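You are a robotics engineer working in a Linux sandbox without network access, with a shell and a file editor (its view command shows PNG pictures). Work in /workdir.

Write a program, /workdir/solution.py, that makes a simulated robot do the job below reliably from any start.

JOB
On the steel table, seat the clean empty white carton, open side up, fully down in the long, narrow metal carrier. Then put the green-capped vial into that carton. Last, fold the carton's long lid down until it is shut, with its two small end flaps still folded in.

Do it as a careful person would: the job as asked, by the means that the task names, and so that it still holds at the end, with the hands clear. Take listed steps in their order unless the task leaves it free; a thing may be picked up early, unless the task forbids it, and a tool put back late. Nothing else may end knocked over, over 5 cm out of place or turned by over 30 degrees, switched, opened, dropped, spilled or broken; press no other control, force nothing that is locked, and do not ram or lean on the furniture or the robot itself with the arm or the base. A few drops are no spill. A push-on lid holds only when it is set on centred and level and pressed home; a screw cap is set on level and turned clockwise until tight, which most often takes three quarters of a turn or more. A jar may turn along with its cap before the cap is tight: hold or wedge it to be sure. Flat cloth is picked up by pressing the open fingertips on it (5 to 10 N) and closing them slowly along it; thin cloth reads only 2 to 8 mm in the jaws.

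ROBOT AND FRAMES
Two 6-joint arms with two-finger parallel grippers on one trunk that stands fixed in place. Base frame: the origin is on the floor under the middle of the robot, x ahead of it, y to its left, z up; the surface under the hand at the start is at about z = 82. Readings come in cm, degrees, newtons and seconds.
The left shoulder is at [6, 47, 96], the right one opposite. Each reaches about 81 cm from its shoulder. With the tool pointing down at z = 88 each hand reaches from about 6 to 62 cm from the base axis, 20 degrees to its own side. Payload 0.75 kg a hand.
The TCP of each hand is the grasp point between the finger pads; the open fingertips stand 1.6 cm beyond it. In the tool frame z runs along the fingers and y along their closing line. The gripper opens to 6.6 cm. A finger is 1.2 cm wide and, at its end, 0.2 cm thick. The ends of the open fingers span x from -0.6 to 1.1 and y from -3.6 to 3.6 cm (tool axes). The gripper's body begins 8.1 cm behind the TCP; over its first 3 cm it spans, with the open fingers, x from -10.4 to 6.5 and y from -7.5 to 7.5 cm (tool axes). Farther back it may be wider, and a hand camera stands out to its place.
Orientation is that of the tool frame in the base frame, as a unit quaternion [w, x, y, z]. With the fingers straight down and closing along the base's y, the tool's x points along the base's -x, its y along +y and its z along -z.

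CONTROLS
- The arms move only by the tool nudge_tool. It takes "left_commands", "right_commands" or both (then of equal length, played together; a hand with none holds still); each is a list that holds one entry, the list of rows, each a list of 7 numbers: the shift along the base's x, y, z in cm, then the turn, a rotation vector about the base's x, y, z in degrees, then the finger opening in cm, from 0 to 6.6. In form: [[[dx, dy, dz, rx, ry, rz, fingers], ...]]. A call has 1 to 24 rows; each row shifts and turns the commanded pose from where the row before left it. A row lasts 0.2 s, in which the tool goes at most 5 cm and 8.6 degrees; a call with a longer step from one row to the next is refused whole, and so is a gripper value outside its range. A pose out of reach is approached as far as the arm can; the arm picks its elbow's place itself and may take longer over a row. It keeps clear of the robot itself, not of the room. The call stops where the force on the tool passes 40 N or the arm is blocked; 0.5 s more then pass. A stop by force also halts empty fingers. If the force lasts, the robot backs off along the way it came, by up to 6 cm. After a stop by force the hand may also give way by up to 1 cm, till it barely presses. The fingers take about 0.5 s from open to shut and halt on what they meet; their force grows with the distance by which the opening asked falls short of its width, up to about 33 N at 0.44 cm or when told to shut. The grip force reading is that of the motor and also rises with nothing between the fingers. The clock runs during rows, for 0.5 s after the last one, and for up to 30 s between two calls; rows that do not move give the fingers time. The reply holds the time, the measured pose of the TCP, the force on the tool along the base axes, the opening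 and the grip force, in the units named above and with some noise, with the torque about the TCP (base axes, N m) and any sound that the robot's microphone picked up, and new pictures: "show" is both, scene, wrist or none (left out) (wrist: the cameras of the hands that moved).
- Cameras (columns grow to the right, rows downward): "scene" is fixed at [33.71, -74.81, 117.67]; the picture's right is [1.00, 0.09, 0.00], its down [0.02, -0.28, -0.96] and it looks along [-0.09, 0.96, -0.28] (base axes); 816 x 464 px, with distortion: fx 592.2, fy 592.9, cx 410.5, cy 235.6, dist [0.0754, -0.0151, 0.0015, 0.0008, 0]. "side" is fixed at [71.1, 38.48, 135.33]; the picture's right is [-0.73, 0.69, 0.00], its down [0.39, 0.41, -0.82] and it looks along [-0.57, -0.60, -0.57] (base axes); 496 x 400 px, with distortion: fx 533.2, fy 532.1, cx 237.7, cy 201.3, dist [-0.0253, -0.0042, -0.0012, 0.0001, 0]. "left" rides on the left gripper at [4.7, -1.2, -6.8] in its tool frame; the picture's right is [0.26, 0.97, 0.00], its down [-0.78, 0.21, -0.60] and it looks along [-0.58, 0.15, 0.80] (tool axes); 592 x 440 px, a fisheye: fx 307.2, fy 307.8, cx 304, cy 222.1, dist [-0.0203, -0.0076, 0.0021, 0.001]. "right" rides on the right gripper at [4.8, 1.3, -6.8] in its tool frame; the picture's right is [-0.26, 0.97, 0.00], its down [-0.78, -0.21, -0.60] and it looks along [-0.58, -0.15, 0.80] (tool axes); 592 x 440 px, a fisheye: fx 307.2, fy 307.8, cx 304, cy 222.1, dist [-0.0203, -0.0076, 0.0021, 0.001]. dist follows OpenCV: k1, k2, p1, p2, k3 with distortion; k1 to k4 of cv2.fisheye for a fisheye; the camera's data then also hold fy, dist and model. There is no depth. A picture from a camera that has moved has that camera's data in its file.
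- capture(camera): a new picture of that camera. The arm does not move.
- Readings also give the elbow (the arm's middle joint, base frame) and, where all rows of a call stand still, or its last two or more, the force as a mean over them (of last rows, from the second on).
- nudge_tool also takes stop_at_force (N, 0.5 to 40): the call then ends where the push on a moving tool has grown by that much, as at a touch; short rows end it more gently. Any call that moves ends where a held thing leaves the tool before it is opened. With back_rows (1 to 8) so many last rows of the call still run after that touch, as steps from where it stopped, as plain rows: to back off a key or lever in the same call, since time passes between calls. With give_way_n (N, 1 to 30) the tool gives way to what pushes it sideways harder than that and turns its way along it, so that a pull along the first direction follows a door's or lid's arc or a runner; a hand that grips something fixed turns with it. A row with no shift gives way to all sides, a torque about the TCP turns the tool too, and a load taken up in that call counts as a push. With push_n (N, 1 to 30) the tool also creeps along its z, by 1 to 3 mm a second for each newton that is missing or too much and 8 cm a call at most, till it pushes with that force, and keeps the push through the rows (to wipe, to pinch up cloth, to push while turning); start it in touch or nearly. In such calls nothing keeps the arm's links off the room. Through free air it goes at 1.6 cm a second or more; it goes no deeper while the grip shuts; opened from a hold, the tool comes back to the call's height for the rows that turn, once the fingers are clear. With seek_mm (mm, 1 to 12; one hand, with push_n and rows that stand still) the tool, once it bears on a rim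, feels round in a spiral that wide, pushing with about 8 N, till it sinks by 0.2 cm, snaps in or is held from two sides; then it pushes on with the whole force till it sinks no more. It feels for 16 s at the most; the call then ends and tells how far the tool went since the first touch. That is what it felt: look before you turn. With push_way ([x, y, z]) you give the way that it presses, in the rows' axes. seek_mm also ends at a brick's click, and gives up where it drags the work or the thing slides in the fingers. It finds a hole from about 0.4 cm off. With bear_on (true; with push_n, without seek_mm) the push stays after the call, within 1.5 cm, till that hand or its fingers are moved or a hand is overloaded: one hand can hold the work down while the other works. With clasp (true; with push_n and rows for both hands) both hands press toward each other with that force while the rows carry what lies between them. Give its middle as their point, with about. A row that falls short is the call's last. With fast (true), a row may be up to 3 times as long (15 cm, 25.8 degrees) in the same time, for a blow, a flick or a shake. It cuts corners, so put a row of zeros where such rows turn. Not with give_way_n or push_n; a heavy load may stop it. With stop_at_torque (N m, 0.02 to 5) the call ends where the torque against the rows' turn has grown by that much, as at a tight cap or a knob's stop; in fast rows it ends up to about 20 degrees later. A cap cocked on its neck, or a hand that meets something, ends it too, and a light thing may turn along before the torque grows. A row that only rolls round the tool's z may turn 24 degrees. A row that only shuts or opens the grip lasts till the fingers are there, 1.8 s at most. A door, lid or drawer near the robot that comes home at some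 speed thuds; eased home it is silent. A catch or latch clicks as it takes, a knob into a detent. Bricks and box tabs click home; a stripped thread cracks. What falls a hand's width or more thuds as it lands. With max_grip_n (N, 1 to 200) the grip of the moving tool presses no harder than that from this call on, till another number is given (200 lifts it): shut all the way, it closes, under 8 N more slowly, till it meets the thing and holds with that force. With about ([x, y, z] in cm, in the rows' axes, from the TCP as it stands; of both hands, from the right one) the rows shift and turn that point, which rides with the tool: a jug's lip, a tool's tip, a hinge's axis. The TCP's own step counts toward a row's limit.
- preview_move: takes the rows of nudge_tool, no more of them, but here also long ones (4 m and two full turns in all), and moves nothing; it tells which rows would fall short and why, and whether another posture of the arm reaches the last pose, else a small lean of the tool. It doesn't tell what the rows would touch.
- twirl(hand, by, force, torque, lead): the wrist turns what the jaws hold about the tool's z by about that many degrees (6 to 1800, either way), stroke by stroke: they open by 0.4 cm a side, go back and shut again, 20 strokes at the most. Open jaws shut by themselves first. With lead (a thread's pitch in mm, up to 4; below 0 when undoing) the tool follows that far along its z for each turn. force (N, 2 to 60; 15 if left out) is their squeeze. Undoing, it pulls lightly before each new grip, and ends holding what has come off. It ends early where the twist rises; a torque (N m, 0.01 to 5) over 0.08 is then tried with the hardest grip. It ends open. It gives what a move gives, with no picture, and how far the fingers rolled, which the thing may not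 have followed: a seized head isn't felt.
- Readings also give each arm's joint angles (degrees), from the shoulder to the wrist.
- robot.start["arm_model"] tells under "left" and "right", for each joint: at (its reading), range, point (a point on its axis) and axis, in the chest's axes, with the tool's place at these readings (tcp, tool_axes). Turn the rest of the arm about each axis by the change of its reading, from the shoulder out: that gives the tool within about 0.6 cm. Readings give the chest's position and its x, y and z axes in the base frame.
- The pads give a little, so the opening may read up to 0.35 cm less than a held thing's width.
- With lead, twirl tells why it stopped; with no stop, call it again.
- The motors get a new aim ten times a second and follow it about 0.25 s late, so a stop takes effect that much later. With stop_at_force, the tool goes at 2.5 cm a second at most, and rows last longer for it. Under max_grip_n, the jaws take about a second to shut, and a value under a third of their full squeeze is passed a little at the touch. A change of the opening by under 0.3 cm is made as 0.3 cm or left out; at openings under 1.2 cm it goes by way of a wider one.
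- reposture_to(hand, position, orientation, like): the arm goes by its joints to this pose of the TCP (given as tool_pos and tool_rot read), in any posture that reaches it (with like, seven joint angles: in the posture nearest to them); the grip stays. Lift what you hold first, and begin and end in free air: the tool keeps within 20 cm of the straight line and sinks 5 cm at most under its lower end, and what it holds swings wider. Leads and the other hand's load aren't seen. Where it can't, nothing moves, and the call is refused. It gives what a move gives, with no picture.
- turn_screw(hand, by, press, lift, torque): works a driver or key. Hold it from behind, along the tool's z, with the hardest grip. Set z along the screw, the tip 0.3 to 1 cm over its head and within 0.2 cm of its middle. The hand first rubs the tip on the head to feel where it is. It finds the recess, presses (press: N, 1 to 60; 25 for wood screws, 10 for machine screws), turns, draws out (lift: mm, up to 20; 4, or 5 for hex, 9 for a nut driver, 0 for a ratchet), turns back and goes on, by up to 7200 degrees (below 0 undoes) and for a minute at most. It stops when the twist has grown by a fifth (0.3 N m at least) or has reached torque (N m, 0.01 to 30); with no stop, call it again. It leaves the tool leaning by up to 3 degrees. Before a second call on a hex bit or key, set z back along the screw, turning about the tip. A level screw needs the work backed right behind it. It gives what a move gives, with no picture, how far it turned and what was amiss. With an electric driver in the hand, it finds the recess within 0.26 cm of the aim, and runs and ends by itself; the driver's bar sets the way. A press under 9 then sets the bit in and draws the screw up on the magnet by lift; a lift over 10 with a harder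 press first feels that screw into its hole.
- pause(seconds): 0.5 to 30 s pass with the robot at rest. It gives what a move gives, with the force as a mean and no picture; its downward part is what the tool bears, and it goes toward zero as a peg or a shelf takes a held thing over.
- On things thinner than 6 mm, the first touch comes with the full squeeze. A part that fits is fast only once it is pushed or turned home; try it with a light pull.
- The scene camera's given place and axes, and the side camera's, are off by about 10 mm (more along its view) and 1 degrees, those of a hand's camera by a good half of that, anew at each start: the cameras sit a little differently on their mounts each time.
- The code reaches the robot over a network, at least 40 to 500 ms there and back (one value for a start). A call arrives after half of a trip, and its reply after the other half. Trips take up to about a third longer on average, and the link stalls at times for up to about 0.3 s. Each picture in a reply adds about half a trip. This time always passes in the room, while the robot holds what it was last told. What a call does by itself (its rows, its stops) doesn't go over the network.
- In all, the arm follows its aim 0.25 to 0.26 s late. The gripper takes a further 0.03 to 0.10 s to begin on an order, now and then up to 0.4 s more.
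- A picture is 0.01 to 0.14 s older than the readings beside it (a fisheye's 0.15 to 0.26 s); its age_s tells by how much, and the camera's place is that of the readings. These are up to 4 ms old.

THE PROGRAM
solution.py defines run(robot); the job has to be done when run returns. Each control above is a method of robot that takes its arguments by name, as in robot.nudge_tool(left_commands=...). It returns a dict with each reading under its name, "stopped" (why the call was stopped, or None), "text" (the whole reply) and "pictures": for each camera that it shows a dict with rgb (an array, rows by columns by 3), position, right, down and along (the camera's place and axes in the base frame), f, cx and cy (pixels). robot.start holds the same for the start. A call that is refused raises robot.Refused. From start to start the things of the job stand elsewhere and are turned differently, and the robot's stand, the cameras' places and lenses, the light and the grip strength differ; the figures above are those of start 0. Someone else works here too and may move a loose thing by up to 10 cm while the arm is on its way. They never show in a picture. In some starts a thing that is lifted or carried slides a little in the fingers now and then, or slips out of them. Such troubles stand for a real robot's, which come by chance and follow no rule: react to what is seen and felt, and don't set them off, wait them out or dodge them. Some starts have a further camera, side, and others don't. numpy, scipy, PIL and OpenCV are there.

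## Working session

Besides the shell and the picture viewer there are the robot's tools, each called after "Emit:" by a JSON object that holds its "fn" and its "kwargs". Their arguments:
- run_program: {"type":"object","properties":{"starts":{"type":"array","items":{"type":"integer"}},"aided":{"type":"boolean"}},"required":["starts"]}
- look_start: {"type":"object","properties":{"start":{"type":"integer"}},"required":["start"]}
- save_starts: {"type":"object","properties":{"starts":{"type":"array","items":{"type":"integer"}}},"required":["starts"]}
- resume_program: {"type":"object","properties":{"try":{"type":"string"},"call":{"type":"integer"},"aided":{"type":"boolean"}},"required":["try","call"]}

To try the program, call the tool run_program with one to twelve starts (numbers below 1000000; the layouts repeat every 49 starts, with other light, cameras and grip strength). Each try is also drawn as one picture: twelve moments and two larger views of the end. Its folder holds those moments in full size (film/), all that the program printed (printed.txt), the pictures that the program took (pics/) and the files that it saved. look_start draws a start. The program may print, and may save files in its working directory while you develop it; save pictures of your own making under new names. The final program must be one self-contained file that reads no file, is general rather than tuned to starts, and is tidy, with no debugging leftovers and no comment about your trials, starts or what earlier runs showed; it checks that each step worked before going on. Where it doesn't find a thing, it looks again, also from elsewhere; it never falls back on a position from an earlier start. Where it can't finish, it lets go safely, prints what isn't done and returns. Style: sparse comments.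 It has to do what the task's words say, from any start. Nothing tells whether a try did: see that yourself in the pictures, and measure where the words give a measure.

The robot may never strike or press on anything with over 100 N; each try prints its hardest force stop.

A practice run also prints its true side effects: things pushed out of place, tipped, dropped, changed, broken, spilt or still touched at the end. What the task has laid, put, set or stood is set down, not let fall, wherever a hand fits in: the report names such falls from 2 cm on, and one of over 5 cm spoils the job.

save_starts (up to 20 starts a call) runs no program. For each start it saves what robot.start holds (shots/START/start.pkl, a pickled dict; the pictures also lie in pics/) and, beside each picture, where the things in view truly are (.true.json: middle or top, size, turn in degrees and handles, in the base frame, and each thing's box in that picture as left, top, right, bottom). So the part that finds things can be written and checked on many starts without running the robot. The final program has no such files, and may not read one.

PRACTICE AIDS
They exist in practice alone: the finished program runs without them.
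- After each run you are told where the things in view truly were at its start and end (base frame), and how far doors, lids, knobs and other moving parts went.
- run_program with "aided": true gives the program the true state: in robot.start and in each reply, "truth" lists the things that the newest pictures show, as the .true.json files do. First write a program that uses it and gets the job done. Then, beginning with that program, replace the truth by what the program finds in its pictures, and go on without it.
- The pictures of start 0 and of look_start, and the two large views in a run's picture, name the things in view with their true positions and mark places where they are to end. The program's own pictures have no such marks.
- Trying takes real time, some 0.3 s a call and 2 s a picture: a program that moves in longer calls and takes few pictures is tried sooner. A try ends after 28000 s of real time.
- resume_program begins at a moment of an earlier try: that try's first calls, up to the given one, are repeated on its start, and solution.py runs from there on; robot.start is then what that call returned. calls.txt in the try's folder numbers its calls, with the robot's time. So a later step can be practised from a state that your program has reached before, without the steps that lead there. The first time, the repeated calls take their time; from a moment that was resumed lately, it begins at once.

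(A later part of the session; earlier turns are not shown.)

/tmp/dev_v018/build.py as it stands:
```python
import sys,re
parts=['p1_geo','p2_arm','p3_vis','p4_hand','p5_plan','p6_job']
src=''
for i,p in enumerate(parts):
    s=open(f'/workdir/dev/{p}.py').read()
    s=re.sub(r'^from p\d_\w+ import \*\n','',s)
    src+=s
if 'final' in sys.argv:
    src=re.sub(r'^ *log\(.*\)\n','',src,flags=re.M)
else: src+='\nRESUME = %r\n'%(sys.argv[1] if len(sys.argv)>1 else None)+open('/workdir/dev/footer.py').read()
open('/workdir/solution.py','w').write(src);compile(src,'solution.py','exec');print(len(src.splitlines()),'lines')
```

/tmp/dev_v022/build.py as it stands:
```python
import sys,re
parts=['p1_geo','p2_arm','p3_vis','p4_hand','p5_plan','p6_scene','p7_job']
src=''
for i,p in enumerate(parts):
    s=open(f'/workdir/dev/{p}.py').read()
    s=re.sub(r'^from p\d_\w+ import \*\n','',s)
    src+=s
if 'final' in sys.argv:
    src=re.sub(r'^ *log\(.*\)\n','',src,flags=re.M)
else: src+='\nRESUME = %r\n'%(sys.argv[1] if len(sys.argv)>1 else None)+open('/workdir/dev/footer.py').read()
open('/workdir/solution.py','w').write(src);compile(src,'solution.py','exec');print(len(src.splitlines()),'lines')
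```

```bash
cd /workdir && sed -n 1130,1292p solution.py; cat dev/t28.py; cat dev/lg.sh; cat dev/build.py
```

```text
    """What is known of the things on the table, and the looks that tell it."""

    def __init__(self, robot):
        self.robot = robot
        self.hands = [Hand(robot, side) for side in ("left", "right")]
        self.carton = self.carrier = self.vial = None
        self.lid, self.roll, self.lying = LID_OPEN, 0, False
        self.filled, self.setbacks = [], 0
        pictures = robot.start["pictures"]
        self.fixed = [name for name in ("scene", "side") if name in pictures]
        self.first_views = [View(pictures[name]) for name in self.fixed] + [h.view(pictures[h.side]) for h in self.hands]

    def get_ready(self):
        for hand in self.hands:
            hand.park()
            if hand.mount_score < 0.85:
                shots = [(self.robot.start["pictures"][hand.side], self.robot.start[hand.side + "_opening"])]
                hand.mount, hand.mount_score = find_mount(hand.nominal, shots + [(hand.picture(), hand.gap)])
        for name in ("carrier", "carton"):
            setattr(self, name, next(iter(self.sightings(self.first_views, name, TILES)), None))
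        self.vial = next(iter(self.caps(self.first_views)), None)

    def shape(self, name):
        return CARRIER if name == "carrier" else carton_shape(self.lid, self.roll)

    def beside(self, name):
        other = "carton" if name == "carrier" else "carrier"
        return [] if getattr(self, other) is None else [(self.shape(other), getattr(self, other))]

    def use(self, hand):
        for other in self.hands:
            if other is not hand:
                other.park()
        return hand

    def fixed_views(self):
        return [View(self.robot.capture(camera=name)["pictures"][name]) for name in self.fixed]

    def overviews(self):
        """Sets of pictures of the table, each from somewhere else."""
        self.use(None)
        yield self.fixed_views()
        for x, y in [(28, 12), (28, -12), (40, 16), (40, -12), (16, 2)]:
            hand = self.use(self.hands[int(y < 0)])
            hand.travel(pose(pointing(hand.heading(np.array([x, y])) / 3, 10), [x, y, TABLE + 22]))
            yield [hand.look()]

    def look_at(self, points, along=None, margin=2.5):
        """Takes a picture of the points with the hand that gets there best, from another side after each setback."""
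        best, aside = (np.inf, None, None), (0, 25, -25)[self.setbacks % 3]
        for hand, tilt in product(self.hands, (0, 10, 20, 30, 45)):
            for heading in hand.heading(points.mean(0)) + np.arange(-90, 91, 15):
                G = vantage(pointing(heading, tilt), points, margin, 12)
                askew = 0 if along is None else np.sin(np.radians(heading - along - aside)) ** 2
                cost = hand.strain(G) + (tilt / 20) ** 2 + 2 * askew + 0.7 * hand.parked
                best = min(best, (cost, hand, G), key=first)
        _, hand, G = best
        if hand is None:
            return None, None
        self.use(hand).travel(G)
        return hand, hand.look()

    def tipped(self):
        """The (lid angle, roll) of a carton that has fallen over, which only a setback can have brought about."""
        return [(lid, roll) for roll, lid in TIPPED.items() if self.setbacks]

    def sightings(self, views, name, tiles):
        shapes = [CARRIER] if name == "carrier" else [carton_shape(*state) for state in [(self.lid, 0)] + self.tipped()[:1]]
        found = []
        for view, shape in product(views, shapes):
            for score, T in scan(view, shape, tiles, 5.5):
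                if name == "carton" and score > 0.55 and is_filled(view, T):
                    if not self.setbacks:
                        self.note_filled(grounded(view, T))
                elif score > 0.5:
                    found.append((score, grounded(view, T)))
        found = [(score, T) for score, T in found if not any(alike(T, F) for F in self.filled)]
        pooled = [(sum((s - 0.45) ** 2 for s, U in found if alike(T, U)) + score / 100, T) for score, T in found]
        kept = []
        for _, T in sorted(pooled, key=first, reverse=True):
            if not any(alike(T, U) for U in kept):
                kept.append(T)
        return kept

    def note_filled(self, T, close=False):
        if close:
            self.filled = [F for F in self.filled if not alike(F, T)]
        if not any(alike(F, T) for F in self.filled):
            self.filled.append(T)

    def check_filled(self, view):
        for F in self.filled:
            if view.shows(apply(F, CARTON.points)).mean() > 0.7:
                score, T = match(view, CARTON, F, 3.5, range(-9, 10, 3), tilt_sd=1.5, height_sd=0.4)
                if score > 0.55 and is_filled(view, T):
                    self.note_filled(flattened(T), close=True)

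    def in_carrier(self):
        """Whether the carton is in or on the carrier, seated or not."""
        if self.carton is None or self.carrier is None:
            return False
        x, y, _ = np.abs(apply(inv(self.carrier) @ self.carton, CARTON_POINTS[:27])).T
        return bool(((x < 1.8) & (y < 9.5)).any())

    def seat_error(self):
        """How far the carton is off the carrier's middle line; infinite unless it is flat down between the walls."""
        if self.roll or not self.in_carrier():
            return np.inf
        T = inv(self.carrier) @ self.carton
        x, y, z = T[:3, 3]
        flat = abs(y) < 0.8 and abs(z - PLATE) < 0.5 and tilt_of(T) < 5
        return abs(x) + 0.05 * abs(wrap(yaw_of(T), 180)) if flat else np.inf

    def find_carrier(self, view):
        """The carrier's pose if it is near where it is thought to be, either way round."""
        others = self.beside("carrier")
        score, T = recognise(view, CARRIER, [self.carrier], others)
        score, T = max((score + 0.02, T), match(view, CARRIER, T @ HALF_TURN, 1.5, (-2, 0, 2), others), key=first)
        if score > 0.55 and view.shows(apply(T, CARRIER.points)).mean() > 0.55:
            return T

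    def find_carton(self, view, guesses):
        """The empty carton's pose if it is near one of the guesses, either way round; notes how it lies and its lid stands."""
        others, upright, found = self.beside("carton"), [], []
        for lid in (self.lid, 145, 110):
            if all(score < 0.75 for score, _, _ in upright):
                _, T = recognise(view, carton_shape(lid), guesses, others)
                _, turned = match(view, carton_shape(lid), T @ HALF_TURN, 1.5, (-2, 0, 2), others)
                upright += [find_lid(view, U, self.lid, others) for U in (T, turned)]
        for lid, roll in self.tipped():
            score, T = recognise(view, carton_shape(lid, roll), [guesses[0], guesses[0] @ HALF_TURN], others)
            if roll == self.roll or is_striped(view, T, roll):
                found.append((score, T, lid, roll))
        score, T, lid = max(upright, key=first)
        if is_filled(view, T):
            if score > 0.56 and not found:
                self.note_filled(grounded(view, T), close=True)
        elif is_white(view, T, lid) and (lid >= 95 or self.lid < 95):
            found.append((score, T, lid, 0))
        for score, T, lid, roll in sorted(found, key=first, reverse=True):
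            if score > 0.56 and view.shows(apply(T, carton_shape(lid, roll).points)).mean() > 0.55:
                self.lid, self.roll = lid, roll
                return T

    def study(self, hand, view, name):
        """Finds the thing anew in a view of all of it, and trues the hand's readings on what stands flat on the table."""
        if not self.in_carrier():
            T = self.find_carrier(view) if name == "carrier" else self.find_carton(view, [self.carton])
            if T is not None:
                setattr(self, name, hand.level(view, T, TABLE))
                self.check_filled(view)
            return T is not None
        seat = inv(self.carrier) @ self.carton
        seated = find_seated(view, self.carrier, flattened(seat, PLATE), self.lid)
        if seated:
            (T, seat, self.lid), self.roll = seated, 0
        else:
            T = self.find_carrier(view)
            if T is None:
                return False
            if T[:3, 0] @ self.carrier[:3, 0] < 0:
                seat = HALF_TURN @ seat
        self.carrier = hand.level(view, T, TABLE)
from rec import *
import p6_scene,builtins,json
np.set_printoptions(precision=2,suppress=True)
last={}
def lg(tag,**k):
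    if tag=='seated': last.update(k)
builtins.log=lg
rng=np.random.default_rng(0); ims=[]
for s,run,pic in [(138239,'036','161_left'),(355227,'037','168_right'),(894033,'037','197_left')]:
    R=recs(f'038_start{s}','seated'); r=[x for x in R if x['lid']==0][0]
    r2=dict(r); r2['view']=dict(r['view'],rgb=cv2.imread(f'/workdir/runs/{run}_start{s}/pics/{pic}.png')[...,::-1].copy())
    v=view_of(r2); print(s)
    for i in range(14):
        K=shifted(flattened(r['T'])@pose(rz(rng.normal()*2)),rng.normal(size=3)*[0.7,0.7,0.4])
        seat=pose(rz(180*(r['seat'][0,0]<0)+rng.normal()),[rng.normal()*0.2,rng.normal()*0.2,PLATE])
        out=find_seated(v,K,seat,0)
        print('  ',out is not None,last['rel'],last['s'],last['lid'])
#!/bin/bash
# lg.sh run [from] [to]
sed -e 's/ \+/ /g; s/\[ /[/g; s/ \]/]/g' /workdir/runs/$1/log.txt | grep -v lids | sed -n "${2:-1},${3:-200}p" | python3 -c "
import sys,re
last=None
for l in sys.stdin:
    a,_,b=l.rstrip().partition(' || ')
    parts=re.split(r' (?=K\[|V\[|lid)',b) if b else []
    new=[p for p in parts if last is None or p not in last]
    if b: last=parts
    print(a+(' || '+' '.join(new) if new else ''))
"
import sys,re,os
parts=['p1_geo','p2_arm','p3_vis','p4_hand','p5_plan','p6_scene','p7_job']
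src=''
for i,p in enumerate(parts):
    s=open(f'/workdir/dev/{p}.py').read()
    s=re.sub(r'^from p\d_\w+ import \*\n','',s)
    src+=s
if 'final' in sys.argv:
    src=re.sub(r'^ *log\(.*\)\n','',src,flags=re.M)
else: src+='\nINJECT = %s\nRESUME = %r\n'%(os.environ.get('INJECT','[]'),sys.argv[1] if len(sys.argv)>1 else None)+open('/workdir/dev/footer.py').read()
open('/workdir/solution.py','w').write(src);compile(src,'solution.py','exec');print(len(src.splitlines()),'lines')
```

```bash
cd /workdir && grep -n "^def \|^class " solution.py | sed -n 30,140p; cat dev/footer.py; cat dev/rec.py
```

```text
379:def rolled(angle):
386:def carton_shape(lid=LID_OPEN, roll=0):
402:def carrier_shape():
410:def finger_points(outline, gap, side):
420:class View:
508:def sample(image, uv):
514:def edge_candidates(view, shape, T, reach, others):
533:def fit(pairs, start, turn_sd, shift_sd, reaches=(6, 4, 3, 2), others=()):
557:def slide(view, shape, T, half, turns, others=()):
583:def rate(view, shape, poses):
595:def distinct(found, count):
603:def match(view, shape, guess, half, turns, others=(), tilt_sd=3.0, height_sd=1.0):
610:def recognise(view, shape, guesses, others=()):
621:def scan(view, shape, tiles, half, count=4):
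632:def find_mount(mount, shots):
656:def green_caps(view):
683:def lies(cap):
689:def body_way(view, cap):
698:def holds_vial(view, carton):
708:def values(view, image, points):
712:def share(view, mask, points):
717:def patch(T, x, y, z):
721:def is_white(view, carton, lid=0):
729:def is_striped(view, carton, roll):
737:def is_covered(view, carton):
743:def is_filled(view, carton):
759:def finger_corners(gap, z):
764:def finger_clumps(gap):
770:def tool_points(gap):
775:def pointing(heading, tilt):
780:def tip_at(R, point):
784:def vantage(R, points, margin, height=CLEAR):
791:class Hand(Arm):
901:def lack(points, obstacles, margin):
924:def carton_grips():
935:def lid_grips(lid):
944:def pinched_poses(roll):
953:def by_lid(grip):
957:def vial_grips(lying):
963:def vial_places(carton, lying):
970:def best_place(hand, grip, places, gap, obstacles, margin=0.8, drop=0.0):
984:def best_leg(hands, grips, take, put):
995:def route(hands, grips, take, put, stops):
1012:def remembered(rate):
1023:def lid_push(R, along, angle, off=0.0):
1033:def astride(R, along, lid, front, height, gap=OPEN):
1040:def over_lid(R, along, lid):
1045:def plan_fold(hands, carton, lid, obstacles, spot=0.0):
1066:def grounded(view, T):
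1073:def alike(A, B):
1077:def round_about(T):
1081:def held_pose(view, shape, carton):
1099:def find_lid(view, carton, lid, others):
1108:def find_seated(view, carrier, seat, lid):
1129:class Scene:
1420:class Load:
1436:class Job(Scene):
1794:def run(robot):


# ---- development only
import os, pickle, sys, time
np.set_printoptions(precision=2, suppress=True, linewidth=200)
TRUTH, RECORDS, STATE, TRACE, SEEN = {}, [], {}, [], []
_print, LOG = print, open("log.txt", "w")


def print(*a):
    _print(*a, file=LOG, flush=True)
    if not str(a[0]).lstrip().startswith("#"): _print(*a)



def note(reply):
    for t in reply.get("truth", []) or []:
        c = t.get("centre")
        if c is not None:
            near = [o for o in SEEN if o["name"] == t["name"] and norm(np.subtract(o["last"], c)) < (1.2 if "vial" in t["name"] and "packed" in t["name"] else 4)]
            if not near: SEEN.append(dict(name=t["name"], first=c, last=c, a0=t.get("now", t.get("yaw", 0)), far=0, turn=0))
            else:
                o = near[0]; o["last"] = c; o["far"] = max(o["far"], norm(np.subtract(o["first"], c))); o["turn"] = max(o["turn"], abs(wrap(t.get("now", t.get("yaw", 0)) - o["a0"])))
        if t["name"] == "carton carrier" and "top" in t: TRUTH["K"] = on_table(*t["top"][:2], t["yaw"])
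        if t["name"] == "empty carton" and "centre" in t:
            TRUTH["C"] = pose(rz(t["yaw"]), np.array(t["centre"]) - [0, 0, 2.05]); TRUTH["ct"] = t["tilt"]
        if t["name"] == "green-capped vial": TRUTH["V"] = np.array(t["centre"]); TRUTH["vt"] = t["tilt"]; TRUTH["vraw"] = t
        if t["name"] == "flip-off cap" and "V" in TRUTH and norm(t["centre"] - TRUTH["V"]) < 3: TRUTH["cap"] = np.array(t["centre"])
        if t["name"] == "carton lid" and "C" in TRUTH and norm(np.array(t["pivot"]) - apply(TRUTH["C"], HINGE)) < 2: TRUTH["lid"] = t["now"]


def inject(name, f, k):
    job = STATE.get("job"); load = getattr(job, "load", None)
    if name == "nudge_tool" and load is not None and INJECT and INJECT[0][0] == "drop" and INJECT[0][1] == load.name:
        key = load.hand.side + "_commands"; rows = k[key][0]
        if any(any(r[:6]) for r in rows):
            STATE["count"] = STATE.get("count", 0) + 1
            if STATE["count"] >= INJECT[0][2]:
                j = max(1, int(len(rows) * INJECT[0][3])); w = load.hand.gap + 0.7
                extra = [r[:6] + [w] for r in rows[j:j + 3]]
                if len(INJECT[0]) > 4:
                    a = (load.hand.T[:3, :3] @ np.array(INJECT[0][4]) / 6).tolist(); b = [-x for x in a]
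                    f(**{key: [rows[:j][-16:] + [[0, 0, 0, *a, 0]] * 6]})
                    f(**{key: [[[0] * 6 + [w]] * 3 + [[0, 0, 0, *b, w]] * 6]})
                    o = f(**{key: [[[0] * 7] * 3]}); o["stopped"] = "the held thing left the tool (injected)"
                    INJECT.pop(0); STATE["count"] = 0
                    return o
                o = f(**{key: [rows[:j][-20:] + extra + [[0] * 6 + [w]] * (3 - len(extra))]})
                o = f(**{key: [[[0] * 7] * 3]}); o["stopped"] = "the held thing left the tool (injected)"
                INJECT.pop(0); STATE["count"] = 0
                return o
    return f(**k)


class Spy:
    def __init__(self, robot):
        self._r = robot; self.n = 0; note(robot.start)

    def __getattr__(self, name):
        f = getattr(self._r, name)
        if name in ("start", "Refused"): return f
        def call(**k):
            self.n += 1; t0 = time.time(); o = inject(name, f, k); note(o); STATE["wait"] = STATE.get("wait", 0) + time.time() - t0
            if o.get("stopped"): print("STOP %d" % self.n, o["stopped"], [(h.side, h.q.round(), h.T[:3, 3].round(1)) for h in STATE["job"].hands if not h.parked])
            if "sound" in o.get("text", "") or "heard" in o.get("text", ""): print("  #%d" % self.n, [l for l in o["text"].splitlines() if "sound" in l or "heard" in l])
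            TRACE.append((self.n, name, {a: o.get(a) for a in o if a.startswith(("left_", "right_")) or a == "t"}, dict(TRUTH), [(h.side, h.skew, h.offset, h.trim.copy(), h.target) for h in getattr(STATE["job"], "hands", [])]))
            STATE["t"] = o.get("t", STATE.get("t")); return o
        return call


def log(tag, **k):
    line = "#%d %s" % (STATE["spy"].n, tag); rec = dict(tag=tag, truth=dict(TRUTH), n=STATE["spy"].n)
    for key, v in k.items():
        if key == "view": rec["view"] = {a: b for a, b in v.__dict__.items() if a in ("rgb", "T", "f", "centre", "k", "fisheye")}
        elif key == "hand": rec["hand"] = dict(side=v.side, T=v.T, mount=v.mount, gap=v.gap); line += " gap %.2f" % v.gap
        elif key == "shape": rec["shape"] = "K" if v is CARRIER else "C"; line += " " + rec["shape"]
        elif key == "leg": line += " %s c%.1f t%d" % (v.hand.side, v.cost, round(np.degrees(np.arccos(-v.grip[2, 2]))))
        else:
            rec[key] = v
            if key == "T": line += " %s y%d t%.1f" % (v[:3, 3].round(1), yaw_of(v), tilt_of(v))
            elif np.ndim(v) < 2: line += " %s=%s" % (key, np.round(v, 2) if v is not None and not isinstance(v, (str, bool, np.bool_)) else v)
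    if "view" in k:
        for h in STATE["job"].hands:
            if apart(h.T @ h.mount, k["view"].T)[0] < 0.5: rec["hand"] = dict(side=h.side, T=h.T, mount=h.mount, gap=h.gap)
    if "C" in TRUTH and "K" in TRUTH:
        rel = inv(TRUTH["K"]) @ TRUTH["C"]
        line += " || C%s y%d t%d" % (TRUTH["C"][:3, 3].round(1), yaw_of(TRUTH["C"]), TRUTH["ct"])
        if norm(rel[:2, 3]) < 3: line += " rel%s %d" % (rel[:3, 3].round(2), wrap(yaw_of(rel), 180))
        line += " K%s" % TRUTH["K"][:2, 3].round(1)
        if "V" in TRUTH: line += " V%s t%d" % (TRUTH["V"].round(1), TRUTH["vt"])
        line += " lid%s" % TRUTH.get("lid")
    print(line); RECORDS.append(rec)


_run, _init = run, Job.__init__
def _spied(self, robot):
    STATE["job"] = self
    if not RESUME: return _init(self, robot)
    d, hs, t = pickle.load(open(RESUME, "rb")); TRUTH.update(t); self.roll = 0; self.__dict__.update(d); self.robot = robot; self.hands = []; self.first_views = self.start_views = None
    for x in hs:
        h = Hand.__new__(Hand); h.__dict__.update(x); h.robot = robot; h.chain = Chain.__new__(Chain); h.chain.__dict__.update(x["chain"]); self.hands.append(h)
    Job.get_ready = lambda self: None
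Job.__init__ = _spied


def _saving(f):
    def g(self, *a, **k):
        d = {n: v for n, v in self.__dict__.items() if n not in ("robot", "hands", "first_views", "start_views")}
        hs = [{n: (v.__dict__ if n == "chain" else v) for n, v in h.__dict__.items() if n != "robot"} for h in self.hands]
        pickle.dump((d, hs, TRUTH), open("state_%d.pkl" % STATE["spy"].n, "wb")); print("#%d STEP %s" % (STATE["spy"].n, f.__name__))
        return f(self, *a, **k)
    return g
for _n in ("survey", "seat_carton", "load_vial", "fold_lid"): setattr(Job, _n, _saving(getattr(Job, _n)))


def _moving(f, tag):
    def g(self, *a, **k):
        while INJECT and INJECT[0][0] == "move" and INJECT[0][1] == tag and (len(INJECT[0]) < 5 or eval(INJECT[0][4])):
            _, _, name, by = INJECT.pop(0)[:4]; T = getattr(self, name); D = pose(p=[by[0], by[1], 0]) @ T @ pose(rz(by[2])) @ inv(T)
            if self.in_carrier() and name != "vial": self.carton, self.carrier = D @ self.carton, D @ self.carrier
            else: setattr(self, name, D @ T)
            if tag == "carrier_left": a = ([(s, D @ M) for s, M in a[0]],)
            print("INJECTED", tag, name, by)
        return f(self, *a, **k)
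    return g
for _n in ("locate", "sight", "pinch", "grasp_vial", "locate_vial", "carrier_left", "refine", "squeeze"): setattr(Job, _n, _moving(getattr(Job, _n), _n))


def run(robot):
    STATE["spy"] = Spy(robot); t = time.time()
    try: _run(STATE["spy"])
    finally:
        if "C" in TRUTH and "K" in TRUTH: print("final rel", (inv(TRUTH["K"]) @ TRUTH["C"])[:3, 3], "lid", TRUTH.get("lid"), "vial tilt", TRUTH.get("vt"))
        print("# touched", [(o["name"], o["first"], round(float(o["far"]), 1), round(float(o["turn"]))) for o in SEEN if (o["far"] > 0.15 or o["turn"] > 1.5) and o["name"] not in ("empty carton", "green-capped vial", "flip-off cap")])
        pickle.dump(RECORDS, open("records.pkl", "wb")); pickle.dump(TRACE, open("trace.pkl", "wb"))
from dbg import *
from p7_job import *
def view_of(r):
    d=r['view'];pic=dict(rgb=d['rgb'],f=d['f'][0],fy=d['f'][1],cx=d['centre'][0],cy=d['centre'][1],dist=list(d['k'][:5]),model='fisheye' if d['fisheye'] else '')
    v=View(pic,d['T'])
    if 'hand' in r:
        h=r['hand'];v.block([apply(inv(h['mount']),c) for c in finger_clumps(h['gap'])])
    return v
def recs(run,*tags):
    return [r for r in pickle.load(open(glob.glob(f'/workdir/runs/{run}/records.pkl')[0],'rb')) if 'view' in r and (not tags or r['tag'] in tags)]
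def sheet(ims,cols,name='/workdir/view/a.png'):
    h,w=ims[0].shape[:2]
    ims=[cv2.resize(i,(w,h)) for i in ims]+[np.zeros_like(ims[0])]*(-len(ims)%cols)
    cv2.imwrite(name,np.vstack([np.hstack(ims[i:i+cols]) for i in range(0,len(ims),cols)]))
```

```bash
cd /workdir && cat dev/p3_vis.py
```

```text
from p2_arm import *


# ---------------------------------------------------------------- shapes

HALF_WIDTH, HALF_LENGTH, RIM = 1.86, 5.9, 4.02
HINGE = np.array([1.77, 0.0, 4.08])
LID_WIDTH, LID_OPEN = 3.86, 130
MOUTH, STRIPE = 3.0, (0.47, 0.86)
TIPPED = {76: 120, -90: LID_OPEN}  # how far a carton rolls onto its back or front, and how its lid then stands
PLATE, WALL_TOP = 0.37, 3.47
CAP_HEIGHT, CAP_SPAN, VIAL_RADIUS = 3.6, 1.55, 0.8


class Shape:
    """Straight edges to match in pictures, and the rectangles that may hide them."""

    def __init__(self, edges, faces=(), spacing=0.3):
        self.edges, self.faces = np.array(edges, float), np.array(faces, float).reshape(-1, 3, 3)
        points, directions, owner = [], [], []
        for i, (a, b) in enumerate(self.edges):
            n = max(2, round(norm(b - a) / spacing))
            points += [a + (b - a) * (k + 0.5) / n for k in range(n)]
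            directions += [unit(b - a)] * n
            owner += [i] * n
        self.points, self.directions, self.owner = np.array(points), np.array(directions), np.array(owner)
        k = np.arange(len(points))
        self.near = (self.owner[:, None] == self.owner) * np.exp(-0.5 * ((k[:, None] - k) / 1.5) ** 2)
        self.normals = np.cross(self.faces[:, 1], self.faces[:, 2])

    @cached_property
    def coarse(self):
        return Shape(self.edges, self.faces, 0.8)

    def moved(self, T):
        return Shape(apply(T, self.edges), np.concatenate([apply(T, self.faces[:, :1]), self.faces[:, 1:] @ T[:3, :3].T], 1))

    def joined(self, other, T):
        other = other.moved(T)
        return Shape(np.concatenate([self.edges, other.edges]), np.concatenate([self.faces, other.faces]))

    def hides(self, eye, points):
        corner, u, v = self.faces.transpose(1, 0, 2)
        n, ray = self.normals, points - eye
        t = ((corner - eye) * n).sum(1) / (ray @ n.T + 1e-12)
        a = (((eye - corner) * u).sum(1) + t * (ray @ u.T)) / (u * u).sum(1)
        b = (((eye - corner) * v).sum(1) + t * (ray @ v.T)) / (v * v).sum(1)
        off = np.abs(points @ n.T - (corner * n).sum(1)) / norm(n, axis=1)
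        return ((t > 0) & (t < 1) & (off > 0.03) & (np.abs(a - 0.5) < 0.5) & (np.abs(b - 0.5) < 0.5)).any(1)


def block(x, y0, y1, z0, z1, foot=True):
    corners = [(-x, y0), (x, y0), (x, y1), (-x, y1)]
    edges, faces = [], [[(-x, y0, z1), (2 * x, 0, 0), (0, y1 - y0, 0)]]
    for a, b in zip(corners, corners[1:] + corners[:1]):
        edges.append([(*a, z1), (*b, z1)])
        if z1 - z0 > 0.6:
            edges.append([(*a, z0), (*a, z1)])
        if foot:
            edges.append([(*a, z0), (*b, z0)])
        faces.append([(*a, z0), (b[0] - a[0], b[1] - a[1], 0), (0, 0, z1 - z0)])
    return edges, faces


def lid_way(angle):
    return np.array([-np.cos(np.radians(angle)), 0, np.sin(np.radians(angle))])


def rolled(angle):
    """The pose of a carton that has tipped over sideways, from the point on the table under its middle."""
    R = ry(angle)
    return pose(R, UP * (np.abs(R[2]) @ [HALF_WIDTH, 0, RIM / 2]) - R[:, 2] * RIM / 2)


@cache
def carton_shape(lid=LID_OPEN, roll=0):
    """The carton: y along it, the lid's hinge on the +x side, the origin under its middle."""
    edges, faces = block(HALF_WIDTH, -HALF_LENGTH, HALF_LENGTH, 0, RIM)
    faces[:1] = [[(-HALF_WIDTH, -HALF_LENGTH, z), *faces[0][1:]] for z in (0, RIM - 0.1)]
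    along, out = np.array([0, HALF_LENGTH, 0]), lid_way(lid) * LID_WIDTH
    a, b = HINGE - along, HINGE + along
    edges[3] = [a - [0.03, 0, 0], b - [0.03, 0, 0]]
    edges += [[a + out, b + out], [a, a + out], [b, b + out]]
    faces.append([a, 2 * along, out])
    for s in (-1, 1):
        edges += [[(-0.6, s * MOUTH, RIM), (1.6, s * MOUTH, RIM)], [(-1.76, s * 5.3, RIM), (-1.32, s * 3.6, RIM)]]
    if roll:
        edges += [[(-np.sign(roll) * HALF_WIDTH, y, z) for y in (-HALF_LENGTH, HALF_LENGTH)] for z in STRIPE]
    return Shape(edges, faces).moved(rolled(roll))


def carrier_shape():
    """The carrier: a plate with two end walls and a block behind each."""
    parts = [block(2.33, -10.14, 10.14, 0, PLATE, foot=False),
             block(2.3, -6.5, -6.15, PLATE, WALL_TOP), block(2.3, 6.15, 6.48, PLATE, WALL_TOP),
             block(2.06, -9.7, -6.5, PLATE, 2.08), block(2.06, 6.48, 9.7, PLATE, 1.1)]
    return Shape([e for edges, _ in parts for e in edges], [f for _, faces in parts for f in faces])


def finger_points(outline, gap, side):
    return np.array([(x, side * (gap / 2 + out), z) for x, out, z in outline])


FINGER_EDGES = [[(1.2, 1.135, -0.6), (0.8, 0.285, 1.4)], [(0.65, 0, 1.6), (-0.1, 0, 1.59)],
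                [(-0.27, 0.02, 1.4), (-1.43, 0.33, -1.8)]]


# ---------------------------------------------------------------- pictures

class View:
    def __init__(self, picture, T=None):
        self.rgb = picture["rgb"]
        self.h, self.w = self.rgb.shape[:2]
        self.T = camera_pose(picture) if T is None else T
        self.f = np.array([picture["f"], picture.get("fy", picture["f"])])
        self.centre = np.array([picture["cx"], picture["cy"]])
        self.k = np.r_[picture.get("dist", []), np.zeros(5)]
        self.fisheye = picture.get("model") == "fisheye"
        smooth = cv2.GaussianBlur(self.rgb.astype(np.float32), (0, 0), 0.7)
        grey = smooth.mean(2)
        self.features = np.dstack([grey, (smooth[..., 0] - smooth[..., 2]) * 0.5, (smooth[..., 1] - grey) * 0.7])
        self.free = np.pad(np.ones((self.h - 2, self.w - 2), np.uint8), 1)
        if self.fisheye:
            v, u = np.mgrid[:self.h, :self.w]
            self.free[np.hypot(u - self.centre[0], v - self.centre[1]) > self.f[0]] = 0
        self.maps = None
        self.block([])

    def block(self, clumps):
        """Leaves out what lies behind these clumps of points, given in the camera's frame."""
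        for clump in clumps:
            cv2.fillConvexPoly(self.free, cv2.convexHull(self.pixels(clump).round().astype(np.int32)), 0)
        self.room = cv2.distanceTransform(self.free, cv2.DIST_L2, 3)

    def pixels(self, P):
        x, y, z, k = P[..., 0], P[..., 1], P[..., 2], self.k
        if self.fisheye:
            r = np.hypot(x, y) + 1e-9
            t = np.arctan2(r, z)
            u = t * t
            g = t * (1 + u * (k[0] + u * (k[1] + u * (k[2] + u * k[3])))) / r
            return np.stack([x * g, y * g], -1) * self.f + self.centre
        z = np.maximum(z, 1e-3)
        x, y = np.clip(x / z, -1.2, 1.2), np.clip(y / z, -1.2, 1.2)
        u = x * x + y * y
        g = 1 + u * (k[0] + u * (k[1] + u * k[4]))
        return np.stack([x * g + 2 * k[2] * x * y + k[3] * (u + 2 * x * x),
                         y * g + k[2] * (u + 2 * y * y) + 2 * k[3] * x * y], -1) * self.f + self.centre

    def rays(self, uv):
        d = (np.asarray(uv, float) - self.centre) / self.f
        r = norm(d, axis=-1, keepdims=True) + 1e-9
        t, k = r, self.k
        for _ in range(8):
            u = t * t
            t = r / (1 + u * (k[0] + u * (k[1] + u * (k[2] + u * k[3]) * self.fisheye)))
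        t = t if self.fisheye else np.arctan(t)
        return np.concatenate([d * np.sin(t) / r, np.cos(t)], -1) @ self.T[:3, :3].T

    def where(self, points):
        return self.pixels(apply(inv(self.T), points))

    def shows(self, points, margin=3):
        return sample(self.room, self.where(np.reshape(points, (-1, 3)))) > margin

    def project(self, shape, T):
        C = inv(self.T) @ T
        P = apply(C, shape.points)
        uv = self.pixels(P)
        tangent = (self.pixels(P + 0.02 * shape.directions @ C[:3, :3].T) - uv) / 0.02
        scale = norm(tangent, axis=1) + 1e-9
        return P, uv, tangent[:, ::-1] * [1, -1] / scale[:, None], scale

    def unhidden(self, shape, T, others=()):
        hidden = [other.hides(apply(inv(U), self.T[:3, 3]), apply(inv(U) @ T, shape.points))
                  for other, U in [(shape, T), *others]]
        return ~np.any(hidden, 0)

    def visible(self, shape, T, uv, others=()):
        return (sample(self.room, uv) > 3) & self.unhidden(shape, T, others)

    def edge_maps(self):
        if self.maps is None:
            y, x = np.mgrid[-8:9, -8:9]
            inside, maps = self.room > 4, []
            for a in np.arange(12) * np.pi / 12:
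                n, t = x * np.cos(a) + y * np.sin(a), y * np.cos(a) - x * np.sin(a)
                kernel = n * np.exp(-n * n / 2 - t * t / 24)
                g = cv2.filter2D(self.features, -1, (kernel / (kernel * n).sum()).astype(np.float32))
                maps.append(np.einsum("ijk,ijk->ij", g, g) * inside)
            maps = np.array(maps)
            maps *= maps >= 0.5 * maps.max(0)
            maps = np.array([cv2.GaussianBlur(cv2.dilate(m / (m + 4), np.ones((3, 3))), (0, 0), 1.2) for m in maps])
            self.maps = (maps - cv2.GaussianBlur(maps.mean(0), (0, 0), 8)) * inside
        return self.maps


def sample(image, uv):
    uv = np.asarray(uv, np.float32)
    found = cv2.remap(image, uv.reshape(-1, uv.shape[-2], 2), None, cv2.INTER_LINEAR)
    return found.reshape(uv.shape[:-1] + image.shape[2:])


def edge_candidates(view, shape, T, reach, others):
    """For each point of the shape: the picture's edges across it, and how a twist of the shape moves it."""
    P, uv, n, scale = view.project(shape, T)
    seen = view.visible(shape, T, uv, others)
    offsets = np.arange(-reach - 1, reach + 1.01, 0.5)
    across = uv[:, None] + offsets[:, None] * n[:, None]
    profile = sample(view.features, across)
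    slope = (profile[:, 4:] - profile[:, :-4]) / 2 * (sample(view.room, across[:, 2:-2]) > 2.5)[..., None]
    near = shape.near[seen] * seen
    near = (near / near.sum(1, keepdims=True)).astype(np.float32)
    g = norm((near @ slope.reshape(len(slope), -1)).reshape(-1, *slope.shape[1:]), axis=2)
    before, middle, after = g[:, :-2], g[:, 1:-1], g[:, 2:]
    peak = (middle >= before) & (middle > after)
    place = offsets[3:-3] + peak * 0.25 * (before - after) / np.minimum(before - 2 * middle + after, -1e-6)
    moves = np.stack([((view.pixels(P + 0.01 * e) - uv) * n).sum(1) / 0.01 for e in (inv(view.T) @ T)[:3, :3].T], 1)
    jacobian = np.c_[np.radians(np.cross(shape.points, moves)), moves]
    return place, peak * middle ** 2 / (middle ** 2 + 6), jacobian[seen], np.minimum(1, scale[seen] * 0.06)


def fit(pairs, start, turn_sd, shift_sd, reaches=(6, 4, 3, 2), others=()):
    """Fits one pose to (view, shape) pairs; the deviations are about and along the base's axes.
    Returns the share of the edges that the pictures bear out, and the pose."""
    axes = np.kron(np.eye(2), start[:3, :3])
    prior = axes.T @ np.diag(np.r_[turn_sd, shift_sd] ** -2.0) @ axes
    T = start
    for reach in reaches:
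        found = [edge_candidates(view, shape, T, reach, others) for view, shape in pairs]
        place, strength, A, worth = map(np.concatenate, zip(*found))
        if len(A) < 12:
            return 0.0, T
        back = np.r_[rotvec(T[:3, :3].T @ start[:3, :3]), T[:3, :3].T @ (start[:3, 3] - T[:3, 3])]
        x = np.zeros(6)
        for blur in np.geomspace(reach * 0.5, max(reach * 0.2, 0.7), 6):
            w = strength * np.exp(-0.5 * ((place - (A @ x)[:, None]) / blur) ** 2)
            total = w.sum(1)
            weight = worth * total / (total + 0.15) / (4 * blur ** 2)
            wanted = (w * place).sum(1) / (total + 1e-9)
            x = np.linalg.solve(A.T @ (A * weight[:, None]) + prior, A.T @ (weight * wanted) + prior @ back)
        T = T @ pose(rot(x[:3]), x[3:])
    hits = (strength * np.exp(-0.5 * (place - (A @ x)[:, None]) ** 2)).max(1)
    return float(hits @ worth / (worth.sum() + 5)), T


def slide(view, shape, T, half, turns, others=()):
    """Slides the shape about on its level round T. Returns a (score, pose) for each turn, the best first."""
    maps = view.edge_maps()
    step = norm(T[:3, 3] - view.T[:3, 3]) / view.f[0] * 3.5
    n = int(np.ceil(half / step))
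    grid = (np.mgrid[-n:n + 1, -n:n + 1].reshape(2, -1) * step).astype(np.float32)
    found = []
    for turn in turns:
        U = pose(rz(turn) @ T[:3, :3], T[:3, 3])
        P, uv, normal, scale = view.project(shape, U)
        seen = view.unhidden(shape, U, others)
        if seen.sum() < 10:
            continue
        P, uv, normal = P[seen], uv[seen].astype(np.float32) + 0.5, normal[seen]
        worth = np.minimum(1, scale[seen] * step / 3.5).astype(np.float32)
        moves = np.stack([view.pixels(P + e) - view.pixels(P - e) for e in view.T[:2, :3]], -1).astype(np.float32) / 2
        u = np.clip(uv[:, :1] + moves[:, 0] @ grid, 0, view.w - 1).astype(np.int32)
        v = np.clip(uv[:, 1:] + moves[:, 1] @ grid, 0, view.h - 1).astype(np.int32)
        bins = np.round(np.arctan2(normal[:, 1], normal[:, 0]) / np.pi * 12).astype(np.int32) % 12
        scores = worth @ maps.ravel()[(bins[:, None] * view.h + v) * view.w + u]
        best = scores.argmax()
        U[:2, 3] += grid[:, best]
        found.append((float(scores[best] / (worth.sum() + 0.1 * len(shape.points))), U))
    return sorted(found, key=first, reverse=True)


def rate(view, shape, poses):
    """How well the picture's edges bear out each of these like poses."""
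    maps, T = view.edge_maps(), poses[len(poses) // 2]
    _, _, normal, scale = view.project(shape, T)
    seen = view.unhidden(shape, T)
    C = inv(view.T) @ poses
    uv = view.pixels(shape.points[seen] @ C[:, :3, :3].transpose(0, 2, 1) + C[:, None, :3, 3]) + 0.5
    u, v = np.clip(uv, 0, [view.w - 1, view.h - 1]).astype(np.int32).transpose(2, 0, 1)
    bins = np.round(np.arctan2(normal[seen, 1], normal[seen, 0]) / np.pi * 12).astype(np.int32) % 12
    return maps[bins, v, u] @ np.minimum(1, scale[seen] * 0.06)


def distinct(found, count):
    kept = []
    for score, T in sorted(found, key=first, reverse=True):
        if len(kept) < count and all(far > 2.5 or turn > 20 for far, turn in (apart(T, U) for _, U in kept)):
            kept.append((score, T))
    return kept


def match(view, shape, guess, half, turns, others=(), tilt_sd=3.0, height_sd=1.0):
    """The best (score, pose) of the shape near the guess."""
    starts = slide(view, shape.coarse, guess, half, turns, others)[:2]
    fits = [fit([(view, shape)], T, [tilt_sd, tilt_sd, 5], [1, 1, height_sd], others=others) for _, T in starts]
    return max(fits, key=first, default=(0.0, guess))


def recognise(view, shape, guesses, others=()):
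    """The best (score, pose) of the shape near the guesses, from a camera that may nod by some degrees."""
    best, eye = (0.0, guesses[0]), pose(p=view.T[:3, 3])
    axis = unit(cross(guesses[0][:3, 3] - eye[:3, 3], UP))
    for angle in (0, -3, 3, -6, 6):
        if best[0] < 0.75:
            nod = eye @ pose(rot(axis * angle)) @ inv(eye)
            best = max(best, *(match(view, shape, nod @ T, 3.0, range(-9, 10, 3), others) for T in guesses), key=first)
    return max(best, match(view, shape, best[1], 1.0, (0,), others), key=first)


def scan(view, shape, tiles, half, count=4):
    """Looks for the shape at any turn round each of the tiles' poses."""
    found = []
    for T in tiles:
        corners = apply(pose(p=T[:3, 3]), [(0, 0, 2), (4, 4, 2), (-4, 4, 2), (4, -4, 2), (-4, -4, 2)])
        if view.shows(corners).sum() >= 2:
            found += distinct(slide(view, shape.coarse, T, half, range(0, 360, 6))[:8], 2)
    found = [match(view, shape, T, 1.5, (-3, 0, 3), tilt_sd=2.0) for _, T in distinct(found, 2 * count)]
    return distinct(found, count)


def find_mount(mount, shots):
    """The hand camera's true place on the hand, from the fingers in (picture, opening) shots."""
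    grid = np.mgrid[-1.3:1.31:0.1, -1.3:1.31:0.1, -2.7:2.71:0.18].reshape(3, -1).T
    pairs, scores = [], -0.002 * ((grid / [0.33, 0.33, 0.75]) ** 2).sum(1)
    for picture, gap in shots:
        view = View(picture, np.eye(4))
        edges = [apply(inv(mount), finger_points(edge, gap, s)[::-s]) for s in (1, -1) for edge in FINGER_EDGES]
        pairs.append((view, Shape(edges, spacing=0.1)))
        rough = Shape(edges, spacing=0.4)
        outward = view.project(rough, np.eye(4))[2]
        uv = view.pixels(rough.points + grid[:, None])
        light = np.log(view.features[..., 0] + 10)
        contrast = sample(light, uv + 3 * outward) - sample(light, uv - 3 * outward)
        scores = scores + np.clip(contrast, -0.3, 0.9).mean(1) / len(shots)
    _, T = fit(pairs, pose(p=grid[scores.argmax()]), [0.05] * 3, [1] * 3, (4, 3))
    score, T = fit(pairs, pose(p=T[:3, 3]), [0.4] * 3, [1] * 3, (3, 2, 2))
    return mount @ inv(T), score
```

```bash
cd /workdir && sed -n 1,75p dev/p6_scene.py; sed -n 1,200p dev/p5_plan.py | sed -n 105,175p
```

```text
from p5_plan import *


# ---------------------------------------------------------------- finding things

CARTON, CARRIER = carton_shape(LID_OPEN), carrier_shape()
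TILES = [on_table(x, y) for x in range(23, 64, 10) for y in range(-25, 26, 10)]


def grounded(view, T):
    """The pose turned about the camera till it stands on the table."""
    eye = view.T[:3, 3]
    ray = T[:3, 3] - eye
    return on_table(*(eye[:2] + unit(ray[:2]) * np.sqrt(max(1, ray @ ray - (eye[2] - TABLE) ** 2))), yaw_of(T))


def alike(A, B):
    return norm(A[:2, 3] - B[:2, 3]) < 4.5 and abs(wrap(yaw_of(A) - yaw_of(B), 180)) < 15


def round_about(T):
    return [on_table(T[0, 3] + x, T[1, 3] + y) for x in (-9, 0, 9) for y in (-9, 0, 9)]


def held_pose(view, shape, carton):
    """The (score, pose) of the carton in a pinch, in which it can slide and pitch only in the plane of its wall."""
    view.T = inv(carton) @ view.T

    def refine(T):
        return fit([(view, shape)], T, [4, 0.7, 0.7], [0.06, 0.4, 0.4], (10, 7, 4, 3))
    score, T = refine(np.eye(4))
    if score < 0.7:
        pivot = pose(p=3 * UP)
        turns = [pivot @ pose(rx(a)) @ inv(pivot) for a in np.arange(-20, 21, 2)]
        poses = np.array([shifted(U, [0, y, z]) for U in turns
                          for y in np.arange(-1.5, 1.51, 0.1) for z in np.arange(-1.2, 1.21, 0.12)])
        best = [refine(poses[i]) for i in np.argsort(-rate(view, shape.coarse, poses))[:30:6]]
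        score, T = max((score + 0.05, T), *best, key=first)
    view.T = carton @ view.T
    return score, carton @ T


def find_lid(view, carton, lid, others):
    """The (score, pose, lid angle) that suits the picture best; the known angle stands unless another is clearly better."""
    angles = range(0 if is_covered(view, carton) else 35, 166, 5)
    fits = {a: fit([(view, carton_shape(a))], carton, [1] * 3, [0.2] * 3, (4, 3, 2), others) for a in angles}
    log("lids", scores=np.array([s for s, _ in fits.values()]))
    rated = {a: score - 0.03 * (a != lid) - 0.05 * (0 < lid and abs(a - lid) > 20) for a, (score, _) in fits.items()}
    lid = max(rated, key=rated.get)
    return rated[lid], fits[lid][1], lid


def find_seated(view, carrier, seat, lid):
    """The (carrier's pose, carton's pose in it, lid angle) if the carton stands flat on the carrier's plate."""
    shape = carton_shape(lid)
    _, K = recognise(view, CARRIER.joined(shape, seat), [carrier])
    C = K @ seat
    (score, K), turned = (match(view, CARRIER, T, 0.5, (0,), [(shape, C)], 0.5, 0.1) for T in (K, K @ HALF_TURN))
    _, K = max((score + 0.03, K), turned, key=first)
    _, C = match(view, shape, C, 1.5, (-3, 0, 3), [(CARRIER, K)], 0.5, 0.1)
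    found = [find_lid(view, C, lid, [(CARRIER, K)])]
    if abs(found[0][2] - lid) > 20:
        found.append(find_lid(view, C @ HALF_TURN, lid, [(CARRIER, K)]))
    _, C, lid = max(found, key=first)
    shape, seat = carton_shape(lid), flattened(inv(K) @ C, PLATE)
    _, K = fit([(view, CARRIER.joined(shape, seat))], K, [2] * 3, [0.5] * 3, (3, 2))
    under, _ = fit([(view, CARRIER)], K, [0.5] * 3, [0.2, 0.2, 0.1], (3, 2), [(shape, K @ seat)])
    over, C = fit([(view, shape)], K @ seat, [3] * 3, [1] * 3, (4, 3, 2), [(CARRIER, K)])
    far, turn = apart(C, K @ seat)
    log("seated", view=view, T=K, seat=seat, rel=np.r_[seat[:2, 3], wrap(yaw_of(seat), 180)], s=np.r_[under, over, far, turn], lid=lid)
    if under > 0.5 and over > 0.52 and far < 0.8 and turn < 5 and abs(seat[1, 3]) < 0.8 and is_white(view, C):
        return K, seat, lid


class Scene:
        taking, source = take(hand, grip) if bound > 0 else (np.inf, None)
        if taking < bound:
            putting, target = put(hand, grip)
            legs.append(Leg(grip.cost + taking + putting, hand, grip.T, source, target))
    return min(legs, key=lambda leg: leg.cost)


def route(hands, grips, take, put, stops):
    """The first leg of the easiest way, direct or by a stop on the table; take, put and the stops rate a hand and grip."""
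    grips = sorted(grips, key=lambda grip: grip.cost)
    best = best_leg(hands, grips, take, put)
    cost, direct = best.cost, True
    if cost > RELAY:
        take, put = remembered(take), remembered(put)
        for stop in stops():
            rest = best_leg(hands, grips, put, stop).cost + RELAY
            leg = best_leg(hands, grips, take, stop) if rest < cost else None
            if leg and leg.cost + rest < cost:
                best, cost, direct = leg, leg.cost + rest, False
    if cost == np.inf:
        raise Trouble("it is out of reach")
    return best._replace(cost=cost), direct


def remembered(rate):
    known = {}

    def recall(hand, grip):
        key = hand.side, id(grip)
        if key not in known:
            known[key] = rate(hand, grip)
        return known[key]
    return recall


def lid_push(R, along, angle, off=0.0):
    """The pose in the carton's frame at which the shut fingers touch the back of the lid.
    They slide toward the hinge as it shuts, so that they bear down on the carton and don't shove it."""
    way, out = lid_way(angle), lid_way(angle + 90)
    radius = np.interp(angle, (30, 105), (2.0, 3.1))
    points = (tool_points(0.0)[:-len(BODY)] - TIP_MIDDLE) @ R.T
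    depth = (-points @ out)[points @ way < LID_WIDTH - radius].max()
    return tip_at(R, HINGE + [0, along, 0] + radius * way + (depth + off) * out)


def astride(R, along, lid, front, height, gap=OPEN):
    """The pose in the carton's frame with one fingertip at the given place before the carton and the other behind the lid.
    The wider the lid stands and the fingers are, the more the hand leans with the lid."""
    lean = np.interp(lid, (120, 130, 140, 150, 165), (0, 6, 13, 20, 28)) * max(0, gap - 4.7) / (OPEN - 4.7)
    return tip_at(ry(lean) @ R, [front, along, height + lean / 90] + ry(lean)[:, 0] * gap / 2)


def over_lid(R, along, lid):
    T = astride(R, along, lid, -1.5, 4.9)
    return backed(T, (3.6 if lid > 115 else 4.6) + OPEN * abs(T[2, 1]))


def plan_fold(hands, carton, lid, obstacles, spot=0.0):
    """The easiest (cost, hand, turn in the carton's frame, place along the lid) for work on the lid near the spot."""
    best = np.inf, None, None, None
    for tilt, side, back, hand in product(range(0, 46, 5), (1, -1), (0, 1, 2, 3), hands):
        R, along = pointing(90 * side, tilt), np.clip(spot - side * back, -END, END)
        wide = [carton @ T for T in (over_lid(R, along, lid), astride(R, along, lid, -1.5, 4.9), astride(R, along, lid, -2.4, 3))]
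        cost = (tilt / 25) ** 2 + abs(along - spot) / 3
        if cost < best[0]:
            cost += hand.strain(*wide, *(carton @ tip_at(R, [x, along, 10]) for x in (0, 3.8)))
        if cost < best[0]:
            cost += 8 * max(0, lack(np.concatenate([apply(T, tool_points(OPEN)) for T in wide]), obstacles, 0.5))
            best = min(best, (cost, hand, R, along), key=first)
    return best
```

```bash
cd /workdir && python dev/build.py && python -m py_compile solution.py
```

```text
1970 lines
```

Emit:
{"fn": "run_program", "kwargs": {"starts": [673242], "aided": true}}

```text
start 673242: the program ran to its end; ended at 276 s after 186 calls; force stops 0; side effects: none; picture: runs/040_start673242/film.png
truly, at the start (base frame, cm): empty carton middle [42.1, 6.4, 84.0], turned -174.0 degrees; carton carrier top [60.3, 2.7, 82.4], turned 32.0 degrees; green-capped vial middle [42.1, -18.8, 83.7], turned -90.0 degrees; empty carton top [42.1, 6.4, 82.2], turned -174.0 degrees; carton lid middle [39.0, 6.1, 87.6], turned to 130.3 degrees (shut 0.0, open 165.0); flip-off cap middle [42.1, -18.8, 85.6], turned -90.0 degrees; rear dust flap middle [42.5, 1.9, 86.1], turned to -0.0 degrees (shut 0.0, open 150.0); front dust flap middle [41.6, 10.9, 86.1], turned to -0.0 degrees (shut 0.0, open 150.0); front dust flap middle [57.7, 17.0, 87.3], turned to 112.0 degrees (shut 0.0, open 150.0); tool drawer middle [38.7, -16.8, 70.0], slid to 0.0 (shut 0.0, open 30.0); carton carrier middle [60.3, 2.7, 83.8], turned 32.0 degrees; transparent box middle [65.6, -18.0, 84.7], turned -88.0 degrees; packed vial middle [59.7, 18.0, 84.1], turned 153.0 degrees; packed vial middle [59.9, 16.3, 84.1], turned -75.0 degrees; carton lid middle [64.3, 14.5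, 87.7], turned to 125.0 degrees (shut 0.0, open 165.0); packed vial middle [61.8, 18.2, 84.1], turned 81.0 degrees
truly, at the end (base frame, cm): empty carton middle [60.2, 2.7, 84.4], turned -149.0 degrees; carton carrier top [60.2, 2.9, 82.4], turned 32.0 degrees; green-capped vial middle [59.4, 4.3, 84.3], turned -89.0 degrees; empty carton top [60.2, 2.7, 82.6], turned -149.0 degrees; carton lid middle [60.2, 2.7, 86.6], turned to -0.0 degrees (shut 0.0, open 165.0); start button middle [55.7, -55.5, 88.2], slid to -0.0 (shut 0.0, open 0.4); front dust flap middle [58.7, 51.1, 87.3], turned to 112.0 degrees (shut 0.0, open 150.0); carton drawer middle [38.7, 26.4, 70.0], slid to 0.0 (shut 0.0, open 30.0); sample box lid middle [63.9, 40.0, 86.8], turned to -0.0 degrees (shut 0.0, open 115.0); stop button middle [55.7, -62.4, 88.2], slid to -0.0 (shut 0.0, open 0.4); front dust flap middle [57.7, 17.0, 87.3], turned to 112.0 degrees (shut 0.0, open 150.0); carton lid middle [65.1, 48.2, 87.7], turned to 125.0 degrees (shut 0.0, open 165.0); lidded sample box middle [64.1, 40.0, 84.3], turned -94.0 degrees; tool drawer middle [38.7, -16.8, 70.0], slid to 0.0 (shut 0.0, open 30.0); power switch middle [63.7, -55.5, 88.8], turned to 90.0 degrees (shut 0.0, open 90.0); sample drawer middle [38.7, -59.9, 70.0], slid to 0.0 (shut 0.0, open 30.0)
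truly, parts that move: carton lid turns from 0 (shut) to 165 (open) degrees: 130.3 at the start, 130.3 to 130.3 on the way, 130.3 at the end; rear dust flap turns from 0 (shut) to 150 (open) degrees: -0 at the start, -0 to -0 on the way, -0 at the end; front dust flap turns from 0 (shut) to 150 (open) degrees: -0 at the start, -0 to -0 on the way, -0 at the end; front dust flap turns from 0 (shut) to 150 (open) degrees: 112 at the start, 112 to 112 on the way, 112 at the end; tool drawer slides from 0 (shut) to 300 (open) mm: 0 at the start, 0 to 0 on the way, 0 at the end; carton lid turns from 0 (shut) to 165 (open) degrees: 125 at the start, 125 to 125 on the way, 125 at the end; carton lid turns from 0 (shut) to 165 (open) degrees: 130.3 at the start, 130.3 to 130.5 on the way, 130.5 at the end; front dust flap turns from 0 (shut) to 150 (open) degrees: 112 at the start, 112 to 112 on the way, 112 at the end
The carton is seated, holds the vial and is shut.
final rel [-0.11 -0.17  0.35] lid -0.0 vial tilt 0
```

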